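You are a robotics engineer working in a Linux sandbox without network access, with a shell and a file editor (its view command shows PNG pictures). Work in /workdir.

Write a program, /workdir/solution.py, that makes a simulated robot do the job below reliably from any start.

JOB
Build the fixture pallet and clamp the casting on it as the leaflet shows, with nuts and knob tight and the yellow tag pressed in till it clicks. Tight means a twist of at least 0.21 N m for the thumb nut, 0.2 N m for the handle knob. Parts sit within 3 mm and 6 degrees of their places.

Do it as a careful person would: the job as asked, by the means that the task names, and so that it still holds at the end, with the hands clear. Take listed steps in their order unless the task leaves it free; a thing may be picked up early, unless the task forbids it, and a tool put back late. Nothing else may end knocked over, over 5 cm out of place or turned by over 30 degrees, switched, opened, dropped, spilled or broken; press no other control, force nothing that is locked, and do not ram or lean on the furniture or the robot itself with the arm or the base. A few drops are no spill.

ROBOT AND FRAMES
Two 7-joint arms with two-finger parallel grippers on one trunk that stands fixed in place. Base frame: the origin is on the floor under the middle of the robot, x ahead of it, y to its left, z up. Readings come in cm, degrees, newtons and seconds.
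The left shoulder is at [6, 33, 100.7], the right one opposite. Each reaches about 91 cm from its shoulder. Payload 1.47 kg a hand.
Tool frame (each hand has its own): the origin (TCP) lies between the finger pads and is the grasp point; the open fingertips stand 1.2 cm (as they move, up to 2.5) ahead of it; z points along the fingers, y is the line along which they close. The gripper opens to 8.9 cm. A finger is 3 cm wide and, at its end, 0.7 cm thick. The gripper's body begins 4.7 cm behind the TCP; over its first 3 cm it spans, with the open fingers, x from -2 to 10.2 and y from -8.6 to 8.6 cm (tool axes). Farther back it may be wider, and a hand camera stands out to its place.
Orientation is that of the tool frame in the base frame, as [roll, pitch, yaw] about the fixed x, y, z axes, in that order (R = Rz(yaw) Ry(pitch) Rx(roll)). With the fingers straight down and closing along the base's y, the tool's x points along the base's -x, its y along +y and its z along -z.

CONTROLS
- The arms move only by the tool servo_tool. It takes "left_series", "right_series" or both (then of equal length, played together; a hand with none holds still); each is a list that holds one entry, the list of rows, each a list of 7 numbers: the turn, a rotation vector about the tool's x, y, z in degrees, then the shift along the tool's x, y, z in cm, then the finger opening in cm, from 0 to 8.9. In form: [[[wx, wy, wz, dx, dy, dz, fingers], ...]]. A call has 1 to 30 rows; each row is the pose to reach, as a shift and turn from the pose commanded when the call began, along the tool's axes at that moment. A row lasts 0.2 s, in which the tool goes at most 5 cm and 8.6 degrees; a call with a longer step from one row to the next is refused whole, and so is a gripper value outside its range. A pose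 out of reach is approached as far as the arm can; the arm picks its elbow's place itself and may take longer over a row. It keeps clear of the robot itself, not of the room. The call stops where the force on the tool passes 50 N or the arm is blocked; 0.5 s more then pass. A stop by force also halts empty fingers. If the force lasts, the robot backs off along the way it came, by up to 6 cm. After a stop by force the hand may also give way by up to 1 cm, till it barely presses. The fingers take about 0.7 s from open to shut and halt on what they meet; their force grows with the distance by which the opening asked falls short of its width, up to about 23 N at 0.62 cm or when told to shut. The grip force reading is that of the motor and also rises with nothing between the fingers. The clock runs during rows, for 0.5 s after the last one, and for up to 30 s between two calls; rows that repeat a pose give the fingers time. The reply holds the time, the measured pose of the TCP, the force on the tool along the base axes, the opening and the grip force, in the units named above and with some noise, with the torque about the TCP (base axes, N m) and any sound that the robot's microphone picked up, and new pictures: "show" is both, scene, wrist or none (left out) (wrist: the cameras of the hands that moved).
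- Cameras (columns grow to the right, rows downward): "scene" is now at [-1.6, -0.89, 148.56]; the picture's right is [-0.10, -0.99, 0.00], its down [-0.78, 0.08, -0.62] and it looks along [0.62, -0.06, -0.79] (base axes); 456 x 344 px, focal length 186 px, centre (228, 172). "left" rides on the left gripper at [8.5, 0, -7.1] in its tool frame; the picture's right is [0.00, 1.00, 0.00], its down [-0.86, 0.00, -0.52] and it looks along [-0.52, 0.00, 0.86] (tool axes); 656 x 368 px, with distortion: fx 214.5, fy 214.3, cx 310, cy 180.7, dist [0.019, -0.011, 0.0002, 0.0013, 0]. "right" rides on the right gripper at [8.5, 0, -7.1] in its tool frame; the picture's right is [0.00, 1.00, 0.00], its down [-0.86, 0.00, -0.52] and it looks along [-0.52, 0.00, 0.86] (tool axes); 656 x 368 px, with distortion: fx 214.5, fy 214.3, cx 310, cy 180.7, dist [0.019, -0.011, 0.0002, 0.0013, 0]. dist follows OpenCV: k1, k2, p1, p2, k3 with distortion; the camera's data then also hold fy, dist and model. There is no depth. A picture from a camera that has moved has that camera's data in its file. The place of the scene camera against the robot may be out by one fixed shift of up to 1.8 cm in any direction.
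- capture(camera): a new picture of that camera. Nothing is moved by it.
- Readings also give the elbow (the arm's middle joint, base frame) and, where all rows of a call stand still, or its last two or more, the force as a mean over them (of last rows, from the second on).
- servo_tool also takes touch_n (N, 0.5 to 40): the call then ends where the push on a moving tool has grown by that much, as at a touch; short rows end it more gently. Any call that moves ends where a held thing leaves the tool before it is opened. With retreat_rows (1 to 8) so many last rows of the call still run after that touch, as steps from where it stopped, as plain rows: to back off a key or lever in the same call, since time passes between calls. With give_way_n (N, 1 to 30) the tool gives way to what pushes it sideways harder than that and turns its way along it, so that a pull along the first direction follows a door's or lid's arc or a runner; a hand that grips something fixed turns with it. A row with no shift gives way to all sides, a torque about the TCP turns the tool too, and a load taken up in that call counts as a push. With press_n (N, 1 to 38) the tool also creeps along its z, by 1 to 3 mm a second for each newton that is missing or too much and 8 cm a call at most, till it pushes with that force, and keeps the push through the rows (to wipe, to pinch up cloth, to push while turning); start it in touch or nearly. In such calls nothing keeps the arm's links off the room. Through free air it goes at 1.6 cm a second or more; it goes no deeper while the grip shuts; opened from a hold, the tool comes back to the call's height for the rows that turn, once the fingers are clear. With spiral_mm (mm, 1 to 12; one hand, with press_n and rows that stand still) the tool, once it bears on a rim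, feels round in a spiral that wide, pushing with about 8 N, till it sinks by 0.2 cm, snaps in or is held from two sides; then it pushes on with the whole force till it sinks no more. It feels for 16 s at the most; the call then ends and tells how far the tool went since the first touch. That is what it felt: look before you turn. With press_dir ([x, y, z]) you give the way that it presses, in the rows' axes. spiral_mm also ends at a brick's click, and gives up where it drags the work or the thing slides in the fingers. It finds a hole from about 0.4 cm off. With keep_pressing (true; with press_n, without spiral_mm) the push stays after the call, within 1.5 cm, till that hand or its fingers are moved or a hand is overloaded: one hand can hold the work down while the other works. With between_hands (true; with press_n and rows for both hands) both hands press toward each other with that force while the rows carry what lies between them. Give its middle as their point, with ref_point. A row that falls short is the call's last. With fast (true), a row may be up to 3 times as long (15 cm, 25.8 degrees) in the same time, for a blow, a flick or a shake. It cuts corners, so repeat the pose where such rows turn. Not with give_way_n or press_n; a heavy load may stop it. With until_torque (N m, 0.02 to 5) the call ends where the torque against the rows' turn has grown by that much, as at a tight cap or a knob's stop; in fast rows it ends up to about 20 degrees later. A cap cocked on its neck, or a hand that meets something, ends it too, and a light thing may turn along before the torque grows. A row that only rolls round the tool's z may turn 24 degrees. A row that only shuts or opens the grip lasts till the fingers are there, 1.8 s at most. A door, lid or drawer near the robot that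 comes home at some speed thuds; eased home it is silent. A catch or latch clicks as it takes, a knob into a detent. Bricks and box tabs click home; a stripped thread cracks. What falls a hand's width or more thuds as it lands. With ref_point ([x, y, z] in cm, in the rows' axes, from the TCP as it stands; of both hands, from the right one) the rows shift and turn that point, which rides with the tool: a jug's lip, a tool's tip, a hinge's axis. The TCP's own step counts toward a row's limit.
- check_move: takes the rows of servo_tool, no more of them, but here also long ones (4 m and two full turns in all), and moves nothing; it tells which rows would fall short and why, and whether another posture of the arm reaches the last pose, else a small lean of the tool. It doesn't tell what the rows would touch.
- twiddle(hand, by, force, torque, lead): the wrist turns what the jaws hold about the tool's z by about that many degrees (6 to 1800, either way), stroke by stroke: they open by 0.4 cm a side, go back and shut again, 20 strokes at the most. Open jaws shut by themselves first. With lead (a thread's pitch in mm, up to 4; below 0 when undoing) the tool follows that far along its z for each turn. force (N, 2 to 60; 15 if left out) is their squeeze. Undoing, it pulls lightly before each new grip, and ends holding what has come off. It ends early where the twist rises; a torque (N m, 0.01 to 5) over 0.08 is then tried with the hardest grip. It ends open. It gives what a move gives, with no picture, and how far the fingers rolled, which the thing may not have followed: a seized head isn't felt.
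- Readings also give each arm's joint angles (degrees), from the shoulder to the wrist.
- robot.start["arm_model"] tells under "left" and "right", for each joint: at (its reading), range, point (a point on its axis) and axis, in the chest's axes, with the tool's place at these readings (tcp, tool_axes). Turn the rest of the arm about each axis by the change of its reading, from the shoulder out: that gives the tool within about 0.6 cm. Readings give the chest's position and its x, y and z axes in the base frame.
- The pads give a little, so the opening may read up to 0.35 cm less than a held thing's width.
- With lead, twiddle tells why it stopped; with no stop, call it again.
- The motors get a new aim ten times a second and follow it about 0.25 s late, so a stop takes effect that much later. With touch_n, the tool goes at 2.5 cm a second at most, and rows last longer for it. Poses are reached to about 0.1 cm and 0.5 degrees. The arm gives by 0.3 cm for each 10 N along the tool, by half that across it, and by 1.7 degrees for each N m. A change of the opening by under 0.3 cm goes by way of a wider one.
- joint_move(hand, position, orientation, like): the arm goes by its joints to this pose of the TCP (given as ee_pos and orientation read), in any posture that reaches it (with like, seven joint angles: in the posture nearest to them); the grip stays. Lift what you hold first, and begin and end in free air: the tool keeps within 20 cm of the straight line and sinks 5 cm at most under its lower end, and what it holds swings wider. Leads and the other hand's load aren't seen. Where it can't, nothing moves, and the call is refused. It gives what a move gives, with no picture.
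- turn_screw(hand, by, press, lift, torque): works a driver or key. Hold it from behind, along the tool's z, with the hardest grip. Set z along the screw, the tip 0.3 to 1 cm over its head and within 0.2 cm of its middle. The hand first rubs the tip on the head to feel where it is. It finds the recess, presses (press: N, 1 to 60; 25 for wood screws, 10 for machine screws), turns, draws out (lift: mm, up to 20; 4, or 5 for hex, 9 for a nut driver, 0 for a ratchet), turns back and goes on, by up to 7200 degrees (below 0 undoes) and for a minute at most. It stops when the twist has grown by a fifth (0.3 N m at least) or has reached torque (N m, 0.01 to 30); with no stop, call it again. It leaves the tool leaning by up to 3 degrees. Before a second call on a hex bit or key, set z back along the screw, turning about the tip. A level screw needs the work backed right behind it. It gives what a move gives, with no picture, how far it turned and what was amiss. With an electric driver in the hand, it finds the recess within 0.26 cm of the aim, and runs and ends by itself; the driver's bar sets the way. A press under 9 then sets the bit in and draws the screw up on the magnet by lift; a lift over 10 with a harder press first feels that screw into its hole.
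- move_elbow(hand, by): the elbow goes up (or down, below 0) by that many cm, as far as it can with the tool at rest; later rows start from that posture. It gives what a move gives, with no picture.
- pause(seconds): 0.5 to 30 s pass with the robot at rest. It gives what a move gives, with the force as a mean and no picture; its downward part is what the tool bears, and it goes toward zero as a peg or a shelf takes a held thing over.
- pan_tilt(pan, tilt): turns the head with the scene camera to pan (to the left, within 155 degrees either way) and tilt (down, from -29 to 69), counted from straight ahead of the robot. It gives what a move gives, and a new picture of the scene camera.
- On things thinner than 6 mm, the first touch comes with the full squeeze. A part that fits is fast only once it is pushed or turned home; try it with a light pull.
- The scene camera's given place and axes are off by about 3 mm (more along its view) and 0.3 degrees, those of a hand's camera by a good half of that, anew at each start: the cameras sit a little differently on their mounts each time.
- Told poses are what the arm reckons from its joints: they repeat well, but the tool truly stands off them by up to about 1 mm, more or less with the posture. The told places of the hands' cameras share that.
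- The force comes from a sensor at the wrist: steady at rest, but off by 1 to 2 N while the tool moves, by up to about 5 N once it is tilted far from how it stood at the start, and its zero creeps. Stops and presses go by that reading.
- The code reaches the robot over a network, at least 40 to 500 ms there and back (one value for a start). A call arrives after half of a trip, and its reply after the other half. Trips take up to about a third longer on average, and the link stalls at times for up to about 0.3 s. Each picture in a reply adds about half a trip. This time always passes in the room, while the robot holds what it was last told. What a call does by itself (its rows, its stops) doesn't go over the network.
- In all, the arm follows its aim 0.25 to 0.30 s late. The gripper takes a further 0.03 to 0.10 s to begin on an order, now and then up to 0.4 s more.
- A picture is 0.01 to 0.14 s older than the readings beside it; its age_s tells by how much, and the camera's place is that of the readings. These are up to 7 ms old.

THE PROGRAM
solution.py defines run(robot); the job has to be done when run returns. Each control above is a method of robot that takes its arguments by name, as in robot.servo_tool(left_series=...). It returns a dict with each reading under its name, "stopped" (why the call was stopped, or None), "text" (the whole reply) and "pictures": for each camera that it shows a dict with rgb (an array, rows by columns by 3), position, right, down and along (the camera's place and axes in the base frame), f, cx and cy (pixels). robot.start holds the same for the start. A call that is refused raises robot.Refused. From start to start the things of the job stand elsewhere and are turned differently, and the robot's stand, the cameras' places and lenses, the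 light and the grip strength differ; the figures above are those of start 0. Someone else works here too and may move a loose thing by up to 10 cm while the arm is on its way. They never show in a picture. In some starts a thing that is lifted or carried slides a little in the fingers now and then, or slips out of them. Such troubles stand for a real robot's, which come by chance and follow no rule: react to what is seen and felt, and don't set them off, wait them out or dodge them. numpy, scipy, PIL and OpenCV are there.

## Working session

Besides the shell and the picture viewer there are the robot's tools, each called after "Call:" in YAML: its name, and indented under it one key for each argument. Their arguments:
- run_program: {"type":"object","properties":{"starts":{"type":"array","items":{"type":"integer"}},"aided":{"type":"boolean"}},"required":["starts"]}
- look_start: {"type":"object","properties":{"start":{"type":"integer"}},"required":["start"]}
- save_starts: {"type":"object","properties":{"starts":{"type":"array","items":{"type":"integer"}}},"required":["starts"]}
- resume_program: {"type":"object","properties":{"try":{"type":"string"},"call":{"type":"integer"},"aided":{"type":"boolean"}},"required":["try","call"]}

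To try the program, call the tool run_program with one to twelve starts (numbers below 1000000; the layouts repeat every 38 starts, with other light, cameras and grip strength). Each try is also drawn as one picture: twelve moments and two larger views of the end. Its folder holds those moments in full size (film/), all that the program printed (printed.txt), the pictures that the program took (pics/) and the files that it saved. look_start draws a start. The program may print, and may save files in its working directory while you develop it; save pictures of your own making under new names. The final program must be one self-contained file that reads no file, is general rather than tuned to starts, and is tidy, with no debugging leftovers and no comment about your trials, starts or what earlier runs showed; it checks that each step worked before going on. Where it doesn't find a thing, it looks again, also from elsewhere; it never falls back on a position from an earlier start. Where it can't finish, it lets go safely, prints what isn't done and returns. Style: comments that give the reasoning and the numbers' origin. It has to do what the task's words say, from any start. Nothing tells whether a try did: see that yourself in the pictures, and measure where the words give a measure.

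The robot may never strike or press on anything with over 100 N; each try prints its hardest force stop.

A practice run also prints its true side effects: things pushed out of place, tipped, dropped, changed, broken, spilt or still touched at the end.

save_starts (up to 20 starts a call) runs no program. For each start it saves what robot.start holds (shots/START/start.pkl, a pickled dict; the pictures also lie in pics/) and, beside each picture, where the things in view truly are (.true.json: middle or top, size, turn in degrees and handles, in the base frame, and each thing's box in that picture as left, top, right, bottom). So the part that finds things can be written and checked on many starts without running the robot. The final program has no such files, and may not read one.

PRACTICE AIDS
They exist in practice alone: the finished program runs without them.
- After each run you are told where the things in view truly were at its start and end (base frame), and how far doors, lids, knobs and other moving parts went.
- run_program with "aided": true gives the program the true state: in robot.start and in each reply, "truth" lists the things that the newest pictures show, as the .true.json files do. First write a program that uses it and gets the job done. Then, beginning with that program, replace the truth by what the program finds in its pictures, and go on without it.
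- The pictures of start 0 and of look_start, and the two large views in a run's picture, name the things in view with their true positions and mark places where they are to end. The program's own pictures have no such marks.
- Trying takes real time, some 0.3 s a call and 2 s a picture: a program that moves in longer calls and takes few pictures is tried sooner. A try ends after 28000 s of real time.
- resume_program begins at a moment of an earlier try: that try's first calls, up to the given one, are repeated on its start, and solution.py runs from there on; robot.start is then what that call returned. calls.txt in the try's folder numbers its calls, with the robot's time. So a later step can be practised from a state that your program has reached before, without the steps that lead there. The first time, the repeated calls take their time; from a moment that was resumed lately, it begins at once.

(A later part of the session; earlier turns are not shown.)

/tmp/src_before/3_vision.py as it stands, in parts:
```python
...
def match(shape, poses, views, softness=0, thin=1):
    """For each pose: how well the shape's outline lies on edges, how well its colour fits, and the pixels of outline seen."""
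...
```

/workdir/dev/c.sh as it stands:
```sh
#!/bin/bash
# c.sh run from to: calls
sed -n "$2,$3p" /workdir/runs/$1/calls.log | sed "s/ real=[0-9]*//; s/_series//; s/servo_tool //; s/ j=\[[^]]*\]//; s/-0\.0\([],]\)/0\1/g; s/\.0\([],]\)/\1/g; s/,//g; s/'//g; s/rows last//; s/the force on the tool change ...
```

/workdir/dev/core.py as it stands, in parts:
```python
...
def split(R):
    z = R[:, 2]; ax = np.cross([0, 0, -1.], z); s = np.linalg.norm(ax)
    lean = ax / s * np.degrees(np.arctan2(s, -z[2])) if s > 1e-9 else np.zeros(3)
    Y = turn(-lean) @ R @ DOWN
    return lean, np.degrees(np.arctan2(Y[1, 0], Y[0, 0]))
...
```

```bash
cd /workdir; dev/c.sh 023_start82 500 546 330; grep -c heard runs/023_start82/calls.log; grep heard runs/023_start82/calls.log | sed 's/ .*heard/ heard/' | cut -c1-150; ls runs/023_start82/film
```

```text
500 t=1410.4 {left: 15 [-60 0 103.92 1.28 -0.86 0.74 0] until_torque: 0.12} p=[77.2 19.78 90.68] o=[-179.9 -29.9 -75] F=[8.6 2.1 0.4] T=[0.03 0.08 0.12] gap=2.71 
501 t=1412.6 {left: 1 [0 0 0 0 0 0 3.55]} p=[77.21 19.78 90.69] o=[-179.9 -30 -75.2] F=[0 0.4 0.4] T=[-0.03 0.01 0] gap=3.56 
502 t=1416.8 {left: 15 [60 0 -103.92 1.28 0.86 0.74 3.55]} p=[76.6 17.96 90.75] o=[179.9 -30.4 45.2] F=[0.6 1.2 0.6] T=[-0.19 0.11 -0.04] gap=3.56 
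503 t=1418.1 {left: 1 [0 0 0 0 0 0 0]} p=[76.68 17.86 90.74] o=[179.8 -30.4 45.1] F=[3.5 0.1 0.4] T=[-0.23 0.1 -0.06] gap=2.69 
504 t=1422.0 {left: 15 [-60 0 103.92 1.28 -0.86 0.74 0] until_torque: 0.12} p=[77.17 19.77 90.72] o=[-179.8 -30.1 -75] F=[5.4 3.4 0.3] T=[0.08 0.02 0.06] gap=2.71 
505 t=1424.2 {left: 1 [0 0 0 0 0 0 3.55]} p=[77.21 19.73 90.73] o=[-179.8 -30.2 -75.2] F=[-0.2 0.7 0.2] T=[-0.07 0 0.03] gap=3.56 
506 t=1428.2 {left: 15 [60 0 -103.92 1.28 0.86 0.74 3.55]} p=[76.61 17.96 90.72] o=[179.6 -30 45.4] F=[1 1.3 0.3] T=[-0.18 0.15 -0.03] gap=3.56 
507 t=1429.5 {left: 1 [0 0 0 0 0 0 0]} p=[76.66 17.88 90.72] o=[179.5 -30.1 45.1] F=[3.7 0 0.3] T=[-0.22 0.07 -0.09] gap=2.71 
508 t=1433.3 {left: 15 [-60 0 103.92 1.28 -0.86 0.74 0] until_torque: 0.12} p=[76.54 19.34 90.69] o=[-179.8 -30.1 -36.1] F=[1.8 3.4 0.4] T=[-0.1 0.12 0] gap=2.71 STOP 11: the torque grew by the amount asked; the commanded pose is now the measured one
509 t=1436.2 {left: 8 [-20 0 34.64 0.2 -0.63 0.12 0] until_torque: 0.3} p=[77.16 19.9 90.68] o=[-179.7 -30 -75.7] F=[3.6 3.3 0.4] T=[0.01 -0.02 0.27] gap=2.76 
510 t=1438.1 {left: 1 [0 0 0 0 0 0 3.55]} p=[77.16 19.89 90.69] o=[-179.7 -30 -75.8] F=[0.1 0.5 0.5] T=[-0.04 0.04 0] gap=3.52 
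511 t=1442.2 {left: 15 [60 0 -103.92 1.28 0.85 0.74 3.55]} p=[76.62 18.1 90.62] o=[179.8 -30.3 44] F=[0.3 1.3 0.5] T=[-0.19 0.09 -0.06] gap=3.47 
512 t=1443.3 {left: 1 [0 0 0 -0.13 0 0.22 3.55]} p=[76.6 18.07 90.42] o=[179.9 -30.3 43.9] F=[0.6 1.3 0.5] T=[-0.2 0.13 -0.04] gap=3.47 
513 t=1444.6 {left: 1 [0 0 0 0 0 0 0]} p=[76.69 17.94 90.48] o=[179.6 -30.4 43.9] F=[3.8 -0.2 0.2] T=[-0.21 0.05 -0.06] gap=2.76 
514 t=1449.4 {left: 15 [-60 0 103.92 1.28 -0.85 0.74 0] until_torque: 0.12} p=[77 19.8 90.41] o=[-179.5 -29.8 -66.7] F=[2.4 0.6 0.4] T=[0.04 -0.06 -0.02] gap=2.71 STOP 15: the torque grew by the amount asked; the commanded pose is now the measured one
515 t=1450.8 {left: 1 [0 0 0 0 0 0 3.55]} p=[76.99 19.85 90.42] o=[-179.6 -29.8 -66.7] F=[0.3 0.7 0.2] T=[-0.08 0.06 -0.02] gap=3.56 
516 t=1454.7 {left: 14 [56 0 -96.99 1.17 0.91 0.68 3.55]} p=[76.64 18.19 90.45] o=[-180 -30.2 45.4] F=[0.2 1.3 0.5] T=[-0.21 0.07 -0.06] gap=3.56 
517 t=1456.0 {left: 1 [0 0 0 0 0 0 0]} p=[76.77 17.96 90.5] o=[179.7 -30.3 45.3] F=[6.1 -1.4 0.3] T=[-0.23 0.03 -0.06] gap=2.76 
518 t=1460.6 {left: 15 [-60 0 103.92 1.28 -0.85 0.74 0] until_torque: 0.12} p=[77.11 19.91 90.45] o=[179.9 -29.8 -73.2] F=[0.8 0.5 0.2] T=[-0.05 0.05 -0.04] gap=2.76 STOP 15: the torque grew by the amount asked; the commanded pose is now the measured one
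519 t=1462.0 {left: 1 [0 0 0 0 0 0 3.55]} p=[77.11 19.91 90.45] o=[179.9 -29.8 -73.2] F=[0.1 0.3 0.3] T=[-0.01 0.05 0] gap=3.61 
520 t=1466.0 {left: 15 [60 0 -103.92 1.28 0.85 0.74 3.55]} p=[76.77 18.33 90.48] o=[180 -30 47] F=[0.8 1.7 0.3] T=[-0.23 0.13 -0.05] gap=3.61 
521 t=1467.3 {left: 1 [0 0 0 0 0 0 0]} p=[76.93 18.07 90.47] o=[179.7 -30.1 46.8] F=[5.9 -1.1 0.2] T=[-0.23 0.04 -0.04] gap=2.76 
522 t=1470.8 {left: 15 [-60 0 103.92 1.28 -0.85 0.74 0] until_torque: 0.12} p=[76.65 19.48 90.45] o=[180 -30 -43.1] F=[-0.5 1.1 0.2] T=[-0.04 0.02 0.02] gap=2.76 STOP 13: the torque grew by the amount asked; the commanded pose is now the measured one
523 t=1473.5 {left: 7 [-16 0 27.71 0.13 -0.52 0.07 0] until_torque: 0.3} p=[77.16 19.96 90.45] o=[179.7 -29.9 -74.7] F=[0.9 3.9 0.4] T=[0.03 0.04 0.21] gap=2.76 
524 t=1474.9 {left: 1 [0 0 0 0 0 0 3.55]} p=[77.04 19.73 90.44] o=[179.7 -29.9 -75.3] F=[0.2 0.7 0.4] T=[-0.08 0.05 -0.02] gap=3.61 
525 t=1478.9 {left: 15 [60 0 -103.92 1.28 0.85 0.74 3.55]} p=[76.62 18.19 90.45] o=[-180 -30.1 44.9] F=[0 2.1 -0.5] T=[-0.23 -0.02 -0.11] gap=3.61 
526 t=1480.2 {left: 1 [0 0 0 0 0 0 0]} p=[76.73 17.95 90.51] o=[179.9 -29.9 44.7] F=[3.5 -0.8 0.3] T=[-0.25 0 -0.01] gap=2.76 
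527 t=1484.8 {left: 15 [-60 0 103.92 1.28 -0.85 0.74 0] until_torque: 0.12} p=[76.64 19.44 90.44] o=[179.7 -30 -42.1] F=[-0.5 0.7 0.5] T=[-0.07 0.08 -0.03] gap=2.71 STOP 13: the torque grew by the amount asked; the commanded pose is now the measured one
528 t=1488.5 {left: 7 [-16 0 27.71 0.13 -0.52 0.07 0] until_torque: 0.3} p=[77.16 19.85 90.45] o=[179.6 -30 -73.6] F=[-0.7 2.5 0.6] T=[-0.07 0.02 0.01] gap=2.76 STOP 7: the torque grew by the amount asked; the commanded pose is now the measured one
529 t=1489.8 {left: 1 [0 0 0 0 0 0 3.55]} p=[77.16 19.85 90.45] o=[179.6 -30 -73.6] F=[0 0.6 0.4] T=[-0.05 0.03 0] gap=3.56 
530 t=1493.8 {left: 15 [60 0 -103.92 1.27 0.85 0.74 3.55]} p=[76.81 18.25 90.48] o=[-179.7 -29.9 46] F=[0.8 1.5 0.3] T=[-0.21 0.13 -0.03] gap=3.56 
531 t=1495.2 {left: 1 [0 0 0 0 0 0 0]} p=[76.88 18.05 90.47] o=[-180 -29.8 46.1] F=[4.5 -0.5 0.2] T=[-0.21 0.06 -0.03] gap=2.76 
532 t=1496.4 {left: 15 [-60 0 103.92 1.27 -0.85 0.74 0] until_torque: 0.12} p=[76.89 18.08 90.46] o=[179.9 -29.9 45.7] F=[0.3 1.1 0.7] T=[-0.2 0.1 0.06] gap=2.76 STOP 2: the torque grew by the amount asked; the commanded pose is now the measured one
533 t=1503.6 {left: 23 [-56 0 96.99 1.17 -0.91 0.67 0] until_torque: 0.3} p=[77.11 19.59 90.46] o=[-180 -30.4 -66.5] F=[-2.7 0.1 0.4] T=[-0.11 0.05 -0.02] gap=2.71 
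534 t=1505.0 {left: 1 [0 0 0 0 0 0 3.55]} p=[77.19 19.7 90.45] o=[-180 -30.4 -66.5] F=[0.2 0.7 0.3] T=[-0.06 0.06 -0.01] gap=3.56 
535 t=1508.9 {left: 15 [60 0 -103.92 1.27 0.85 0.74 3.55]} p=[76.97 18.02 90.5] o=[179.9 -29.9 53.7] F=[0.7 1.7 0.6] T=[-0.25 0.14 -0.02] gap=3.56 
536 t=1510.3 {left: 1 [0 0 0 0 0 0 0]} p=[76.97 17.99 90.46] o=[-180 -29.9 53.5] F=[1.2 1.3 0.4] T=[-0.17 0.17 -0.05] gap=2.71 
537 t=1511.7 {left: 15 [-60 0 103.92 1.27 -0.85 0.74 0] until_torque: 0.12} p=[76.91 18.11 90.44] o=[179.9 -30.1 46.2] F=[1.7 1.1 0.1] T=[-0.13 0.07 -0.06] gap=2.71 STOP 3: the torque grew by the amount asked; the commanded pose is now the measured one
538 t=1518.5 {left: 23 [-56 0 96.99 1.17 -0.91 0.67 0] until_torque: 0.3} p=[77.09 19.56 90.4] o=[180 -30.2 -65.7] F=[-3.2 -1.3 1.1] T=[-0.1 0.12 -0.01] gap=2.76 
539 t=1519.9 {left: 1 [0 0 0 0 0 0 3.55]} p=[77.18 19.68 90.39] o=[180 -30.2 -65.8] F=[0 0.5 0.2] T=[-0.06 0 0] gap=3.61 
540 t=1524.0 {left: 15 [60 0 -103.92 1.27 0.85 0.73 3.55]} p=[76.97 17.91 90.46] o=[179.8 -30.3 54.6] F=[0.7 1.4 0.1] T=[-0.19 0.11 -0.03] gap=3.61 
541 t=1525.4 {left: 1 [0 0 0 0 0 0 0]} p=[76.96 17.92 90.43] o=[179.8 -30.3 54.4] F=[1.3 1.2 0.2] T=[-0.2 0.07 -0.06] gap=2.76 
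542 t=1526.9 {left: 15 [-60 0 103.92 1.27 -0.85 0.73 0] until_torque: 0.12} p=[76.88 18.12 90.39] o=[179.7 -30.2 43.2] F=[1.2 1.5 0.4] T=[-0.11 0.12 -0.1] gap=2.76 STOP 3: the torque grew by the amount asked; the commanded pose is now the measured one
543 t=1533.0 {left: 23 [-56 0 96.99 1.16 -0.91 0.67 0] until_torque: 0.3} p=[77.1 19.64 90.41] o=[-179.9 -30.3 -68.5] F=[-2.7 -0.8 0.6] T=[-0.07 0.05 -0.03] gap=2.71 
544 t=1534.4 {left: 1 [0 0 0 0 0 0 3.55]} p=[77.19 19.74 90.39] o=[180 -30.3 -68.5] F=[0 0.5 0.3] T=[-0.04 0.02 0] gap=3.56 
545 t=1538.4 {left: 15 [60 0 -103.92 1.27 0.85 0.73 3.55]} p=[76.96 18.03 90.53] o=[179.4 -30.1 51.5] F=[0.4 1.7 0.4] T=[-0.25 0.1 -0.07] gap=3.56 
546 t=1539.7 {left: 1 [0 0 0 0 0 0 0]} p=[76.96 18.04 90.38] o=[179.5 -30.1 51.5] F=[-1.5 1.8 0.8] T=[-0.2 0.01 -0.04] gap=2.71 
1
91 heard: snap | stopped in row 15 (left hand): the force on the tool changed by as much as was asked; the commanded pose now lies on the row's line, 
00_0s.png
01_63s.png
02_122s.png
03_194s.png
04_316s.png
05_510s.png
06_706s.png
07_920s.png
08_1135s.png
09_1401s.png
10_1727s.png
11_2021s.png
```

```bash
cd /workdir; python - <<'E'
import glob,re
for d in sorted(glob.glob('runs/01[89]_*')+glob.glob('runs/02[013]_*')):
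    out=[]
    for l in open(d+'/notes.txt'):
        m=re.match(r'\[(\d+) (\d+)s cpu(\d+)\] +(.*)',l)
        if not m: continue
        x=m.group(4)
        if x.startswith('=== step'): st=x.split()[2]
        if x.startswith('screwing'): out.append(f'\n   {st} {x[9]} {x.split()[2]}@{float(x.split()[3]):.0f}: ')
        if x.startswith('stroke'): out.append('.' if 'False' in x else f' <{x.split()[1]}> ')
        if x.startswith('slow'): s=x.split(); out.append(f'{s[1]}{s[2][0]}{s[4]} ')
    print(d[5:],''.join(out)[:600])
E
```

```text
018_start0 
018_start21 
   8 r 300@0: ...... <165> +11T-0.25 +3T-0.25 
   10 l 300@0: ...... <141> +23T-0.20 +-3T-0.24 
   18 l 300@0: ...... <159> +12T-0.23 +3T-0.27 
   19 r 300@0: ...... <179> +6T-0.24 +3T-0.09 
018_start36 
   8 l 300@0: ...... <167> +3T-0.16 +19T-0.20 
   10 l 300@0: ...... <172> +5T-0.24 +2T-0.25 
   18 l 285@0: ...... <246> +11T-0.19 +3T-0.27 
   19 r 285@0: ...... <260> +19T-0.24  <12> +4T-0.10 +1T-0.06 
018_start4 
   8 l 300@0: ...... <252> +14T-0.18 +2T-0.03 
   10 l 285@0: ...... <248> +8T-0.19 +3T-0.19 
   18 l 270@0: ....... <154> +8T-0.06 +2T-0.02 
   19 r 300@0: 
   19 r 300@0: 
   19 r 300@0: .................
   19 r 300@0: .................
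   19 r 300@0: .................
   19 r 300@0: .................
019_start1 
019_start13 
019_start19 
019_start9 
020_start6 
020_start9 
021_start47 
   8 l 300@0: ...... <156> +24T-0.16 +3T-0.33 
   10 l 300@0: ...... <154> +17T-0.22 +3T-0.26 
   18 l 135@15: ............... <64> +14T-0.19 +5T-0.26 
   19 r 300@0: ...... <151> +19T-0.19 +3T-0.20 +2T-0.24 
021_start51 
   8 r 135@15: ............... <64> +10T-0.22 +5T-0.22 +5T-0.21 +5T-0.17 
   10 l 300@0: ...... <159> +5T-0.13 +3T-0.18 +2T-0.20 +19T-0.18 
   18 l 105@30: ................... <105>  <22> +82F0.05  <8> +98F0.15  <8> +98F0.22  <8> +98F0.20  <8> +98F0.21  <8> +98F0.23  <8> +98F0.29  <8> +98F0.25  <8> +5T-0.15 +93F0.24 
   19 r 285@0: ....... <108> +21T-0.18 +3T-0.21 +2T-0.02 +1T0.01 
021_start57 
021_start71 
   8 l 300@0: ...... <162> +8T-0.23 +2T-0.22 
   10 l 300@0: ...... <166> +15T-0.20 +3T-0.24 
   18 l 285@0: ...... <252> +20T-0.16 +2T-0.19 +2T-0.24 
   19 r 300@0: ...... <158> +12T-0.20 +2T-0.24 
023_start79 
   8 l 300@0: ...... <159> +4T-0.25 +2T-0.30 
   10 l 300@0: ...... <171> +17T-0.20 +3T-0.20 +3T-0.15 +2T-0.13 
   18 l 270@0: ....... <205> +8T-0.20 +2T-0.17 +2T-0.05 +1T0.03 
   19 l 300@0: ....... <8> +7T-0.22 +2T-0.09 +2T-0.01 +1T-0.02 
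023_start82 
   8 l 285@0: ...... <256> +8T-0.22 +2T-0.20 +1T-0.16 +1T-0.14 
   10 l 300@0: ...... <162> +16T-0.20 +2T-0.19 +2T-0.17 +2T-0.18 
   18 l 120@30: ................. <80> +40F0.28  <112>  <120>  <88> +32F0.18  <88> +32T-0.01  <8> +112F0.00  <8> +112F0.07  <8> +112F0.06  <8> +112F0.11  <8> +112F0.17  <96> +24F0.08  <8> +112F0.11 . <8> +112F0.13  <8> +112F0.11  <8> +112F0.13 .... <8> +112F0.06  <32> +88F0.16  <8> +5T0.04 +107F0.19  <16> +104F0.09  <8> +112F0.20 
   18 l 120@30:  <8> +112F0.12  <8> +112F0.01  <8> +112F-0.00  <8> +112F-0.01  <8> +112F0.02  <8> +112F0.11  <8> +112F0.11  <8> +112F0.0
023_start87 
   8 l 300@0: ...... <155> +20T-0.24 +3T-0.28 
   10 l 300@0: ...... <161> +6T-0.23 +2T-0.27 
   18 l 135@15: ............... <32> +10T-0.19 +5T-0.18 +5T-0.03 +5T-0.01 
   19 r 300@0: ...... <156> +3T-0.25 +2T-0.29 
023_start95 
   8 l 300@0: ...... <154> +4T-0.20 +2T-0.25 
   10 l 300@0: ...... <168> +10T-0.20 +2T-0.23 
   18 l 255@0: ....... <230> +4T-0.19 +2T-0.22 +2T-0.25 
   19 r 300@0: ...... <157> +6T-0.24 +2T-0.28 
```

```bash
cd /workdir; for r in 023_start79 023_start95; do for n in $(grep -B0 "stroke.*True" runs/$r/notes.txt | sed 's/\[\([0-9]*\) .*/\1/'); do echo "-- $r"; dev/c.sh $r $((n-1)) $((n+5)) 330 | sed 's/STOP.*/STOP/; s/p=\[[^]]*\]//'; done; done | head -70; grep -m3 "until_torque.*stopped" runs/023_start79/calls.log | cut -c1-900
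```

```text
-- 023_start79
168 t=448.9 {left: 1 [0 0 0 0 0 0 0]}  o=[-179.8 -0.1 120.1] F=[-0.1 -0.3 1.2] T=[0 0.07 0.02] gap=2.76 
169 t=451.3 {left: 13 [0 0 300 0 0 0 0] until_torque: 0.12}  o=[-180 0.3 -47] F=[0.3 -0.1 0.7] T=[-0.03 0.04 -0.13] gap=2.68 STOP
170 t=452.4 {left: 24 [0 0 120 0 0 0 0] until_torque: 0.3}  o=[180 0.3 -51.2] F=[0.1 -0.2 0.8] T=[-0.04 0.09 -0.23] gap=2.68 STOP
171 t=453.5 {left: 24 [0 0 120 0 0 0 0] until_torque: 0.3}  o=[180 0.3 -53.4] F=[0.4 -0.3 0.8] T=[-0.01 0.01 -0.28] gap=2.68 STOP
172 t=454.5 {left: 1 [0 0 0 0 0 0 3.48]}  o=[180 0.3 -52.8] F=[0.1 -0.2 1] T=[0.04 0.03 0] gap=3.52 
173 t=455.9 {left: 3 [0 0 0 0 0 -3.26 3.48]}  o=[179.9 0.3 -52.8] F=[0.2 -0.3 0.9] T=[0.04 0.04 -0.01] gap=3.52 
174 t=457.1 {left: 1 [0 0 0 0 0 0 8.9]}  o=[-180 0.3 -52.9] F=[0.3 -0.1 0.7] T=[0.03 0.05 0] gap=8.88 
-- 023_start79
-- 023_start79
233 t=588.0 {left: 1 [0 0 0 0 0 0 0]}  o=[-179.8 0 105] F=[-1.3 -0.8 1.5] T=[0.04 0.09 -0.03] gap=2.68 
234 t=590.5 {left: 13 [0 0 300 0 0 0 0] until_torque: 0.12}  o=[-179.8 0 -70.2] F=[-0.4 0.1 1.8] T=[0 0.03 0.01] gap=2.64 STOP
235 t=592.2 {left: 24 [0 0 120 0 0 0 0] until_torque: 0.3}  o=[-179.9 -0.1 -87.4] F=[0.6 0.2 1] T=[0.02 0.04 -0.23] gap=2.64 STOP
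236 t=593.3 {left: 23 [0 0 112.4 0 0 0 0] until_torque: 0.3}  o=[-179.9 0 -90.4] F=[0.9 -0.8 1.1] T=[0.07 0.13 -0.23] gap=2.64 STOP
237 t=594.4 {left: 22 [0 0 109.4 0 0 0 0] until_torque: 0.3}  o=[-179.9 -0.1 -93] F=[0.2 -1.1 1.1] T=[0.03 -0.01 -0.18] gap=2.64 STOP
238 t=595.5 {left: 22 [0 0 106.8 0 0 0 0] until_torque: 0.3}  o=[-179.9 -0.2 -95] F=[0.9 -1.1 0.9] T=[0.05 0.06 -0.16] gap=2.64 STOP
239 t=596.5 {left: 1 [0 0 0 0 0 0 3.44]}  o=[-179.9 -0.2 -94.6] F=[0.3 0.2 1.2] T=[-0.02 0.07 0] gap=3.44 
-- 023_start79
-- 023_start79
411 t=1025.9 {left: 1 [0 0 0 0 0 0 0]}  o=[179.9 0.2 105.2] F=[0.2 -0.6 1.3] T=[0.12 -0.03 0] gap=2.76 
412 t=1028.8 {left: 12 [0 0 270 0 0 0 0] until_torque: 0.12}  o=[179.9 0.2 -113.9] F=[0.1 0.5 1] T=[0.1 0.08 -0.13] gap=2.72 STOP
413 t=1030.0 {left: 13 [0 0 64.7 0 0 0 0] until_torque: 0.3}  o=[179.9 0.2 -122] F=[0.3 -0.4 0.8] T=[0.11 0.04 -0.2] gap=2.68 STOP
414 t=1031.1 {left: 12 [0 0 57.2 0 0 0 0] until_torque: 0.3}  o=[179.9 0.2 -124.6] F=[0.8 -0.9 1.1] T=[0.11 0.11 -0.17] gap=2.68 STOP
415 t=1032.2 {left: 11 [0 0 54.7 0 0 0 0] until_torque: 0.3}  o=[179.9 0.2 -126.6] F=[0.2 -1.1 0.9] T=[0.19 0.06 -0.05] gap=2.72 STOP
416 t=1033.1 {left: 11 [0 0 52.8 0 0 0 0] until_torque: 0.3}  o=[179.9 0.2 -127.5] F=[0 -0.7 1] T=[0.16 0.09 0.03] gap=2.72 STOP
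417 t=1034.2 {left: 1 [0 0 0 0 0 0 3.52]}  o=[179.8 0.2 -127.5] F=[0.1 -0.7 1.1] T=[0.1 0.02 -0.01] gap=3.56 
-- 023_start79
-- 023_start79
473 t=1178.3 {left: 1 [0 0 0 0 0 0 0]}  o=[179.9 0.2 105.2] F=[-1.3 -1 1.1] T=[0.08 0.11 -0.02] gap=2.76 
474 t=1179.3 {left: 13 [0 0 300 0 0 0 0] until_torque: 0.12}  o=[179.9 0.3 96] F=[0.3 -0.3 1] T=[0.04 0.11 -0.1] gap=2.68 STOP
475 t=1180.5 {left: 24 [0 0 120 0 0 0 0] until_torque: 0.3}  o=[-180 0.3 89.3] F=[0.8 -0.6 0.9] T=[0.07 0.14 -0.24] gap=2.68 STOP
476 t=1181.5 {left: 24 [0 0 120 0 0 0 0] until_torque: 0.3}  o=[180 0.3 86.9] F=[0 -0.5 1.1] T=[0.12 0.04 -0.11] gap=2.72 STOP
477 t=1182.6 {left: 24 [0 0 120 0 0 0 0] until_torque: 0.3}  o=[-179.9 0.4 85.1] F=[1 -1.1 1.1] T=[0.06 0.09 -0.03] gap=2.72 STOP
478 t=1183.6 {left: 24 [0 0 120 0 0 0 0] until_torque: 0.3}  o=[-179.9 0.4 84.1] F=[1 -1 0.8] T=[0.04 0.06 -0.04] gap=2.72 STOP
479 t=1184.6 {left: 1 [0 0 0 0 0 0 3.52]}  o=[-179.9 0.4 84.4] F=[0.6 -0.4 0.9] T=[0.06 0.1 0] gap=3.56 
-- 023_start95
199 t=578.1 {left: 1 [0 0 0 0 0 0 0]}  o=[-180 0 120.3] F=[-0.3 0.2 0.4] T=[0.03 -0.01 0.02] gap=2.72 
200 t=580.6 {left: 13 [0 0 300 0 0 0 0] until_torque: 0.12}  o=[-179.7 0.4 -46.4] F=[-0.5 1.3 0.2] T=[-0.02 0 -0.18] gap=2.72 STOP
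201 t=581.8 {left: 24 [0 0 120 0 0 0 0] until_torque: 0.3}  o=[-179.7 0.4 -50.9] F=[-0.1 0.5 0] T=[-0.09 -0.03 -0.18] gap=2.72 STOP
202 t=583.0 {left: 24 [0 0 120 0 0 0 0] until_torque: 0.3}  o=[-179.8 0.4 -52.9] F=[0.6 0.7 -0.3] T=[0 0.05 -0.23] gap=2.69 STOP
203 t=584.2 {left: 1 [0 0 0 0 0 0 3.49]}  o=[-179.8 0.4 -52.3] F=[0 0.2 -0.3] T=[-0.03 -0.01 0.01] gap=3.52 
204 t=585.6 {left: 3 [0 0 0 0 0 -3.17 3.49]}  o=[-179.7 0.4 -52.3] F=[-0.3 0.2 -0.2] T=[-0.03 -0.07 0.01] gap=3.52 
205 t=587.0 {left: 1 [0 0 0 0 0 0 8.9]}  o=[-179.8 0.4 -52.3] F=[-0.2 0.3 -0.3] T=[-0.03 -0.04 0.02] gap=8.88 
-- 023_start95
-- 023_start95
263 t=730.4 {left: 1 [0 0 0 0 0 0 0]}  o=[-180 -0.2 120] F=[0.4 0 0.2] T=[0.05 -0.07 0.01] gap=2.69 
264 t=733.0 {left: 13 [0 0 300 0 0 0 0] until_torque: 0.12}  o=[-179.9 0.1 -50.7] F=[-0.3 -0.2 0.1] T=[-0.06 -0.02 -0.06] gap=2.64 STOP
265 t=734.5 {left: 24 [0 0 120 0 0 0 0] until_torque: 0.3}  o=[180 0.1 -61.2] F=[0.1 0.7 0.3] T=[-0.05 -0.04 -0.19] gap=2.64 STOP
266 t=735.6 {left: 24 [0 0 120 0 0 0 0] until_torque: 0.3}  o=[-180 0 -63.2] F=[0.1 0 0.3] T=[0.01 -0.05 -0.22] gap=2.64 STOP
267 t=736.8 {left: 1 [0 0 0 0 0 0 3.44]}  o=[180 0.1 -62.8] F=[-0.3 -0.2 0.2] T=[0.04 -0.06 0.02] gap=3.44 
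268 t=738.3 {left: 3 [0 0 0 0 0 -4.74 3.44]}  o=[180 0 -62.8] F=[-0.4 -0.3 -0.3] T=[0.04 -0.06 0.02] gap=3.44 
269 t=739.7 {left: 1 [0 0 0 0 0 0 8.9]}  o=[180 0.1 -62.8] F=[-0.3 -0.4 -0.1] T=[0.06 -0.07 0.02] gap=8.88 
-- 023_start95
-- 023_start95
417 t=1108.3 {left: 1 [0 0 0 0 0 0 0]}  o=[-179.9 -0.3 90.4] F=[-0.2 -0.3 0.3] T=[0.06 0.03 0.03] gap=2.8 
418 t=1111.4 {left: 11 [0 0 255 0 0 0 0] until_torque: 0.12}  o=[179.9 0.1 -146.6] F=[-2.4 -1.1 0.5] T=[-0.07 -0.07 -0.12] gap=2.72 STOP
419 t=1112.7 {left: 6 [0 0 25.2 0 0 0 0] until_torque: 0.3}  o=[-180 0.1 -150.9] F=[0.6 -0.5 0.5] T=[0.04 0.04 -0.16] gap=2.72 STOP
420 t=1113.8 {left: 5 [0 0 21 0 0 0 0] until_torque: 0.3}  o=[180 0.1 -153] F=[0.1 0 0.4] T=[0.01 0 -0.19] gap=2.69 STOP
421 t=1115.0 {left: 4 [0 0 18.8 0 0 0 0] until_torque: 0.3}  o=[180 0.1 -154.8] F=[0 -0.3 0.3] T=[0.09 0 -0.22] gap=2.69 STOP
422 t=1116.2 {left: 1 [0 0 0 0 0 0 3.49]}  o=[-180 0.1 -154.2] F=[0.1 -0.4 0.4] T=[0.09 0.01 0.03] gap=3.44 
423 t=1117.6 {left: 3 [0 0 0 0 0 -3.07 3.49]}  o=[-180 0.1 -154.1] F=[0.2 -0.3 0.3] T=[0.05 0.02 0.03] gap=3.44 
-- 023_start95
-- 023_start95
501 t=1306.7 {right: 1 [0 0 0 0 0 0 0]}  o=[-179.8 -0.2 179.9] F=[-0.5 -2.5 0.6] T=[0.12 0.04 0.02] gap=2.72 
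502 t=1309.2 {right: 13 [0 0 300 0 0 0 0] until_torque: 0.12}  o=[179.9 0.2 10.9] F=[0.4 -0.7 0.3] T=[-0.02 -0.01 -0.12] gap=2.72 STOP
503 t=1310.6 {right: 24 [0 0 120 0 0 0 0] until_torque: 0.3}  o=[179.9 0.2 5] F=[-0.5 -1.2 0.4] T=[0.11 0.03 -0.22] gap=2.72 STOP
504 t=1311.7 {right: 24 [0 0 120 0 0 0 0] until_torque: 0.3}  o=[179.9 0.1 3.3] F=[-0.2 -0.2 0.2] T=[0.08 0 -0.26] gap=2.69 STOP
505 t=1312.9 {right: 1 [0 0 0 0 0 0 3.49]}  o=[179.9 0.1 4] F=[0.1 -0.3 0.4] T=[0.06 0.01 0] gap=3.52 
506 t=1314.3 {right: 3 [0 0 0 0 0 -3.06 3.49]}  o=[179.9 0.1 4] F=[0.2 -0.7 0.3] T=[0.13 0.03 0] gap=3.52 
507 t=1315.7 {right: 1 [0 0 0 0 0 0 8.9]}  o=[179.9 0.1 3.9] F=[0.2 -0.7 0.3] T=[0.13 0.04 0] gap=8.88 
169 t=451.3 real=541 servo_tool {'left_series': '13rows last [0.0, 0.0, 300.0, 0.0, 0.0, 0.0, 0.0]', 'until_torque': 0.12} p=[57.99, 11.09, 87.36] o=[-180.0, 0.3, -47.0] F=[0.3, -0.1, 0.7] T=[-0.03, 0.04, -0.13] gap=2.68 j=[5.5, 24.7, 20.0, 101.6, -10.1, 55.7, -17.4] stopped in row 9 (left hand): the torque grew by the amount asked; the commanded pose is now the measured one
170 t=452.4 real=543 servo_tool {'left_series': '24rows last [0.0, 0.0, 120.0, 0.0, 0.0, 0.0, 0.0]', 'until_torque': 0.3} p=[57.99, 11.09, 87.35] o=[180.0, 0.3, -51.2] F=[0.1, -0.2, 0.8] T=[-0.04, 0.09, -0.23] gap=2.68 j=[5.0, 24.8, 20.6, 101.6, -10.4, 55.7, -21.4] stopped in row 3 (left hand): the torque grew by the amount asked; the commanded pose is now the measured one
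171 t=453.5 real=545 servo_tool {'left_series': '24rows last [0.0, 0.0, 120.0, 0.0, 0.0, 0.0, 0.0]', 'until_torque': 0.3} p=[58.01, 11.08, 87.33] o=[180.0, 0.3, -53.4] F=[0.4, -0.3, 0.8] T=[-0.01, 0.01, -0.28] gap=2.68 j=[4.8, 24.9, 20.8, 101.6, -10.6, 55.7, -23.5] stopped in row 2 (left hand): the torque grew by the amount asked; the commanded pose is now the measured onebash: --: arithmetic syntax error: operand expected (error token is "-")
bash: --: arithmetic syntax error: operand expected (error token is "-")
bash: --: arithmetic syntax error: operand expected (error token is "-")
bash: --: arithmetic syntax error: operand expected (error token is "-")
bash: --: arithmetic syntax error: operand expected (error token is "-")
bash: --: arithmetic syntax error: operand expected (error token is "-")
```

```bash
cd /workdir; cat > solution.py <<'E'
import numpy as np
def run(robot):
    def go(tag, a, opening=0, rows=1, hold=0, **k):
        R=[[0,0,float(a*(i+1)/rows),0,0,0,opening] for i in range(rows)]
        r=robot.servo_tool(left_series=[R+[R[-1]]*hold], **k)
        t=[t for t in r.get('truth') or [] if 'nut' in t['name'] and t['centre'][2]>83]
        with open('log.txt','a') as f:
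            f.write(f"{tag} a={a} yaw {r['left_orientation'][2]} Tz {r['left_torque'][2]} gap {r['left_finger_gap']} grip {r['left_grip_force']} stop {bool(r['stopped'])} nut {[(x['yaw'],x['centre'][2]) for x in t]}\n")
        return r
    r=go('start',0,show='wrist')
    print([t for t in r['truth'] if 'nut' in t['name']][:1])
    go('fast',300,rows=13,until_torque=0.12)
    go('slow',120,rows=24,until_torque=0.3)
    go('slow',120,rows=24,until_torque=0.3)
    go('open',0,3.5); go('shut',0)
    for i in range(16): go('fwd',1.0)
    for i in range(4): go('fwd',5.0)
    go('hold',0,hold=10)
    go('open',0,3.5); go('shut',0)
    for i in range(12): go('back',-1.0)
    for i in range(8): go('back',-5.0)
    go('back',-30,rows=3)
    for i in range(40): go('fwd',3.0)
    go('open',0,3.5)
E
```

```text
(no output)
```

Call:
resume_program:
  try: "023_start79"
  call: 168
  aided: true

```text
start 79: the program ran to its end; ended at 536 s after 91 calls; force stops 0; side effects: none; picture: runs/024_start79/film.png
truly, at the start (base frame, cm): rest post middle [36.5, -8.4, 77.3], turned 179.0 degrees; rest post middle [57.3, -36.0, 77.3], turned 53.0 degrees; rest post middle [68.8, -2.1, 77.3], turned -146.0 degrees; rest post middle [62.4, -38.5, 77.3], turned -124.0 degrees; centre pillar middle [73.9, -23.0, 76.3], turned -33.0 degrees; locating spigot middle [42.4, 33.7, 75.5], turned -92.0 degrees; datum ball middle [49.5, -33.9, 76.7], turned -1.0 degrees; handle block middle [46.0, 48.2, 75.1], turned 142.0 degrees; casting middle [67.0, 48.2, 75.7], turned 84.0 degrees; clamp sleeve middle [66.0, -22.0, 80.1], turned -90.0 degrees; clamp finger middle [51.8, -27.0, 76.1], turned 116.0 degrees; clamp washer middle [42.5, -22.0, 76.6], turned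 -90.0 degrees; clamp sleeve middle [66.0, -29.0, 80.1], turned -90.0 degrees; clamp finger middle [46.8, -3.1, 75.3], turned 146.0 degrees; clamp washer middle [42.5, -29.0, 76.6], turned -90.0 degrees; thumb nut middle [36.3, 0.7, 74.8], turned -49.0 degrees
truly, at the end (base frame, cm): rest post middle [65.4, 15.0, 79.4], turned -150.0 degrees; rest post middle [50.6, 7.0, 79.4], turned -126.0 degrees; rest post middle [65.4, 7.0, 79.4], turned -175.0 degrees; rest post middle [50.6, 15.0, 79.4], turned 56.0 degrees; locating spigot middle [58.0, 11.1, 83.2], turned 117.0 degrees; handle block middle [46.0, 48.2, 75.1], turned 142.0 degrees; casting middle [67.0, 48.2, 75.7], turned 84.0 degrees; clamp sleeve middle [66.0, -22.0, 80.1], turned -90.0 degrees; clamp finger middle [51.8, -27.0, 76.1], turned 116.0 degrees; clamp washer middle [42.5, -22.0, 76.6], turned -90.0 degrees; clamp sleeve middle [66.0, -29.0, 80.1], turned -90.0 degrees; clamp finger middle [46.8, -3.1, 75.3], turned 146.0 degrees; clamp washer middle [42.5, -29.0, 76.6], turned -90.0 degrees; thumb nut middle [58.0, 11.0, 85.5], turned 138.0 degrees; thumb nut middle [46.0, -38.5, 74.8], turned -158.0 degrees; thumb nut middle [37.1, -18.5, 75.4], turned -107.0 degrees
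[{'name': 'thumb nut', 'centre': [58.0, 11.0, 85.6], 'size': [2.8, 2.8, 1.6], 'yaw': -40.0, 'tilt': 0, 'foot_top_z': [84.8, 86.4]}]
```

```bash
cd /workdir; cat runs/024_start79/log.txt | sed 's/ gap / g/; s/ stop False//; s/ grip / f/' | paste - - | column -t | cut -c1-200
```

```text
bash: column: command not found
```

```bash
cd /workdir; cat runs/024_start79/log.txt | sed 's/ gap / g/; s/ stop False//; s/ grip / f/; s/, 85.5)\]//; s/\[(//' | paste - - | cut -c1-200
```

```text
start a=0 yaw 120.1 Tz 0.02 g2.76 f26.0 nut -40.0, 85.6)]	fast a=300 yaw -48.6 Tz -0.24 g2.72 f25.0 stop True nut 145.0
slow a=120 yaw -51.8 Tz -0.23 g2.68 f24.9 stop True nut 143.0	slow a=120 yaw -54.3 Tz -0.29 g2.68 f25.9 stop True nut 140.0
open a=0 yaw -53.6 Tz 0.0 g3.52 f0.1 nut 140.0	shut a=0 yaw -53.6 Tz -0.02 g2.72 f25.3 nut 140.0
fwd a=1.0 yaw -54.2 Tz 0.27 g2.68 f25.5 nut 140.0	fwd a=1.0 yaw -55.3 Tz 0.3 g2.68 f26.2 nut 140.0
fwd a=1.0 yaw -56.3 Tz 0.34 g2.72 f25.6 nut 140.0	fwd a=1.0 yaw -57.3 Tz 0.35 g2.72 f26.2 nut 140.0
fwd a=1.0 yaw -57.9 Tz 0.4 g2.72 f26.0 nut 140.0	fwd a=1.0 yaw -58.9 Tz 0.44 g2.72 f25.8 nut 139.0
fwd a=1.0 yaw -59.9 Tz 0.38 g2.72 f26.0 nut 139.0	fwd a=1.0 yaw -61.0 Tz 0.37 g2.72 f25.8 nut 138.0
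fwd a=1.0 yaw -62.0 Tz 0.31 g2.76 f25.6 nut 138.0	fwd a=1.0 yaw -63.1 Tz 0.28 g2.76 f25.1 nut 138.0
fwd a=1.0 yaw -64.2 Tz 0.32 g2.76 f25.5 nut 138.0	fwd a=1.0 yaw -65.3 Tz 0.28 g2.76 f26.1 nut 138.0
fwd a=1.0 yaw -66.1 Tz 0.28 g2.76 f25.7 nut 138.0	fwd a=1.0 yaw -67.3 Tz 0.28 g2.76 f26.3 nut 137.0
fwd a=1.0 yaw -68.3 Tz 0.26 g2.76 f25.8 nut 137.0	fwd a=1.0 yaw -69.3 Tz 0.24 g2.76 f25.8 nut 137.0
fwd a=5.0 yaw -74.4 Tz 0.19 g2.8 f25.8 nut 137.0	fwd a=5.0 yaw -79.3 Tz 0.13 g2.76 f25.8 nut 137.0
fwd a=5.0 yaw -84.5 Tz 0.06 g2.72 f26.4 nut 137.0	fwd a=5.0 yaw -89.1 Tz 0.31 g2.72 f25.2 nut 137.0
hold a=0 yaw -89.4 Tz 0.13 g2.72 f25.9 nut 137.0	open a=0 yaw -89.4 Tz 0.0 g3.52 f0.1 nut 137.0
shut a=0 yaw -89.4 Tz 0.0 g2.72 f25.6 nut 137.0	back a=-1.0 yaw -89.0 Tz -0.12 g2.72 f26.0 nut 137.0
back a=-1.0 yaw -88.3 Tz -0.14 g2.68 f25.8 nut 137.0	back a=-1.0 yaw -87.2 Tz -0.29 g2.68 f26.0 nut 137.0
back a=-1.0 yaw -86.5 Tz -0.2 g2.72 f25.9 nut 137.0	back a=-1.0 yaw -85.4 Tz -0.35 g2.72 f25.7 nut 138.0
back a=-1.0 yaw -84.5 Tz -0.34 g2.72 f26.1 nut 138.0	back a=-1.0 yaw -83.3 Tz -0.32 g2.72 f26.1 nut 139.0
back a=-1.0 yaw -82.2 Tz -0.33 g2.72 f26.0 nut 140.0	back a=-1.0 yaw -81.5 Tz -0.36 g2.72 f25.9 nut 140.0
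back a=-1.0 yaw -80.4 Tz -0.32 g2.72 f25.6 nut 141.0	back a=-1.0 yaw -79.2 Tz -0.32 g2.72 f25.8 nut 142.0
back a=-1.0 yaw -78.4 Tz -0.24 g2.72 f26.4 nut 143.0	back a=-5.0 yaw -73.0 Tz -0.14 g2.72 f25.5 nut 148.0
back a=-5.0 yaw -68.0 Tz -0.15 g2.72 f25.8 nut 153.0	back a=-5.0 yaw -63.1 Tz -0.11 g2.72 f25.7 nut 158.0
back a=-5.0 yaw -57.7 Tz -0.1 g2.72 f25.8 nut 164.0	back a=-5.0 yaw -52.7 Tz -0.04 g2.72 f25.9 nut 169.0
back a=-5.0 yaw -47.9 Tz -0.03 g2.72 f25.6 nut 173.0	back a=-5.0 yaw -42.7 Tz -0.01 g2.72 f26.2 nut 179.0
back a=-5.0 yaw -37.8 Tz -0.03 g2.72 f25.8 nut -176.0	back a=-30 yaw -8.0 Tz -0.01 g2.72 f25.8 nut -147.0
fwd a=3.0 yaw -10.4 Tz -0.01 g2.72 f26.1 nut -149.0	fwd a=3.0 yaw -13.6 Tz 0.02 g2.72 f25.8 nut -152.0
fwd a=3.0 yaw -16.6 Tz 0.02 g2.72 f26.4 nut -155.0	fwd a=3.0 yaw -19.6 Tz 0.02 g2.72 f26.3 nut -158.0
fwd a=3.0 yaw -22.7 Tz 0.02 g2.72 f26.0 nut -161.0	fwd a=3.0 yaw -25.4 Tz 0.02 g2.72 f26.7 nut -164.0
fwd a=3.0 yaw -28.8 Tz 0.03 g2.72 f25.4 nut -167.0	fwd a=3.0 yaw -31.6 Tz 0.02 g2.72 f25.8 nut -170.0
fwd a=3.0 yaw -34.8 Tz 0.02 g2.72 f25.9 nut -173.0	fwd a=3.0 yaw -37.6 Tz 0.03 g2.72 f26.0 nut -176.0
fwd a=3.0 yaw -40.6 Tz 0.01 g2.72 f26.0 nut -179.0	fwd a=3.0 yaw -43.5 Tz 0.02 g2.72 f25.6 nut 178.0
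fwd a=3.0 yaw -46.7 Tz 0.02 g2.72 f26.3 nut 175.0	fwd a=3.0 yaw -49.8 Tz 0.03 g2.72 f25.9 nut 172.0
fwd a=3.0 yaw -52.7 Tz 0.05 g2.72 f25.7 nut 169.0	fwd a=3.0 yaw -55.5 Tz 0.07 g2.72 f26.5 nut 167.0
fwd a=3.0 yaw -58.3 Tz 0.09 g2.72 f25.6 nut 164.0	fwd a=3.0 yaw -61.6 Tz 0.11 g2.72 f26.0 nut 161.0
fwd a=3.0 yaw -64.5 Tz 0.14 g2.72 f25.6 nut 158.0	fwd a=3.0 yaw -67.5 Tz 0.11 g2.72 f26.0 nut 156.0
fwd a=3.0 yaw -70.4 Tz 0.16 g2.72 f26.1 nut 153.0	fwd a=3.0 yaw -73.2 Tz 0.15 g2.72 f26.4 nut 150.0
fwd a=3.0 yaw -76.3 Tz 0.24 g2.68 f25.6 nut 148.0	fwd a=3.0 yaw -79.1 Tz 0.3 g2.68 f25.7 nut 146.0
fwd a=3.0 yaw -82.3 Tz 0.28 g2.72 f26.2 nut 144.0	fwd a=3.0 yaw -84.8 Tz 0.29 g2.72 f25.5 nut 142.0
fwd a=3.0 yaw -87.8 Tz 0.38 g2.72 f26.4 nut 141.0	fwd a=3.0 yaw -91.0 Tz 0.3 g2.76 f26.5 nut 140.0
fwd a=3.0 yaw -94.3 Tz 0.27 g2.76 f26.1 nut 140.0	fwd a=3.0 yaw -97.4 Tz 0.24 g2.8 f26.0 nut 140.0
fwd a=3.0 yaw -100.4 Tz 0.19 g2.8 f25.8 nut 140.0	fwd a=3.0 yaw -103.3 Tz 0.17 g2.8 f25.8 nut 140.0
fwd a=3.0 yaw -106.5 Tz 0.14 g2.76 f25.7 nut 140.0	fwd a=3.0 yaw -109.6 Tz 0.09 g2.76 f25.3 nut 140.0
fwd a=3.0 yaw -112.4 Tz 0.14 g2.72 f25.6 nut 140.0	fwd a=3.0 yaw -115.2 Tz 0.26 g2.68 f25.8 nut 139.0
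fwd a=3.0 yaw -118.0 Tz 0.38 g2.72 f26.2 nut 139.0	fwd a=3.0 yaw -121.0 Tz 0.32 g2.76 f26.0 nut 139.0
fwd a=3.0 yaw -124.4 Tz 0.3 g2.76 f25.9 nut 139.0	fwd a=3.0 yaw -127.4 Tz 0.23 g2.76 f26.1 nut 138.0
open a=0 yaw -127.4 Tz 0.0 g3.48 f0.2 nut 138.0	
```

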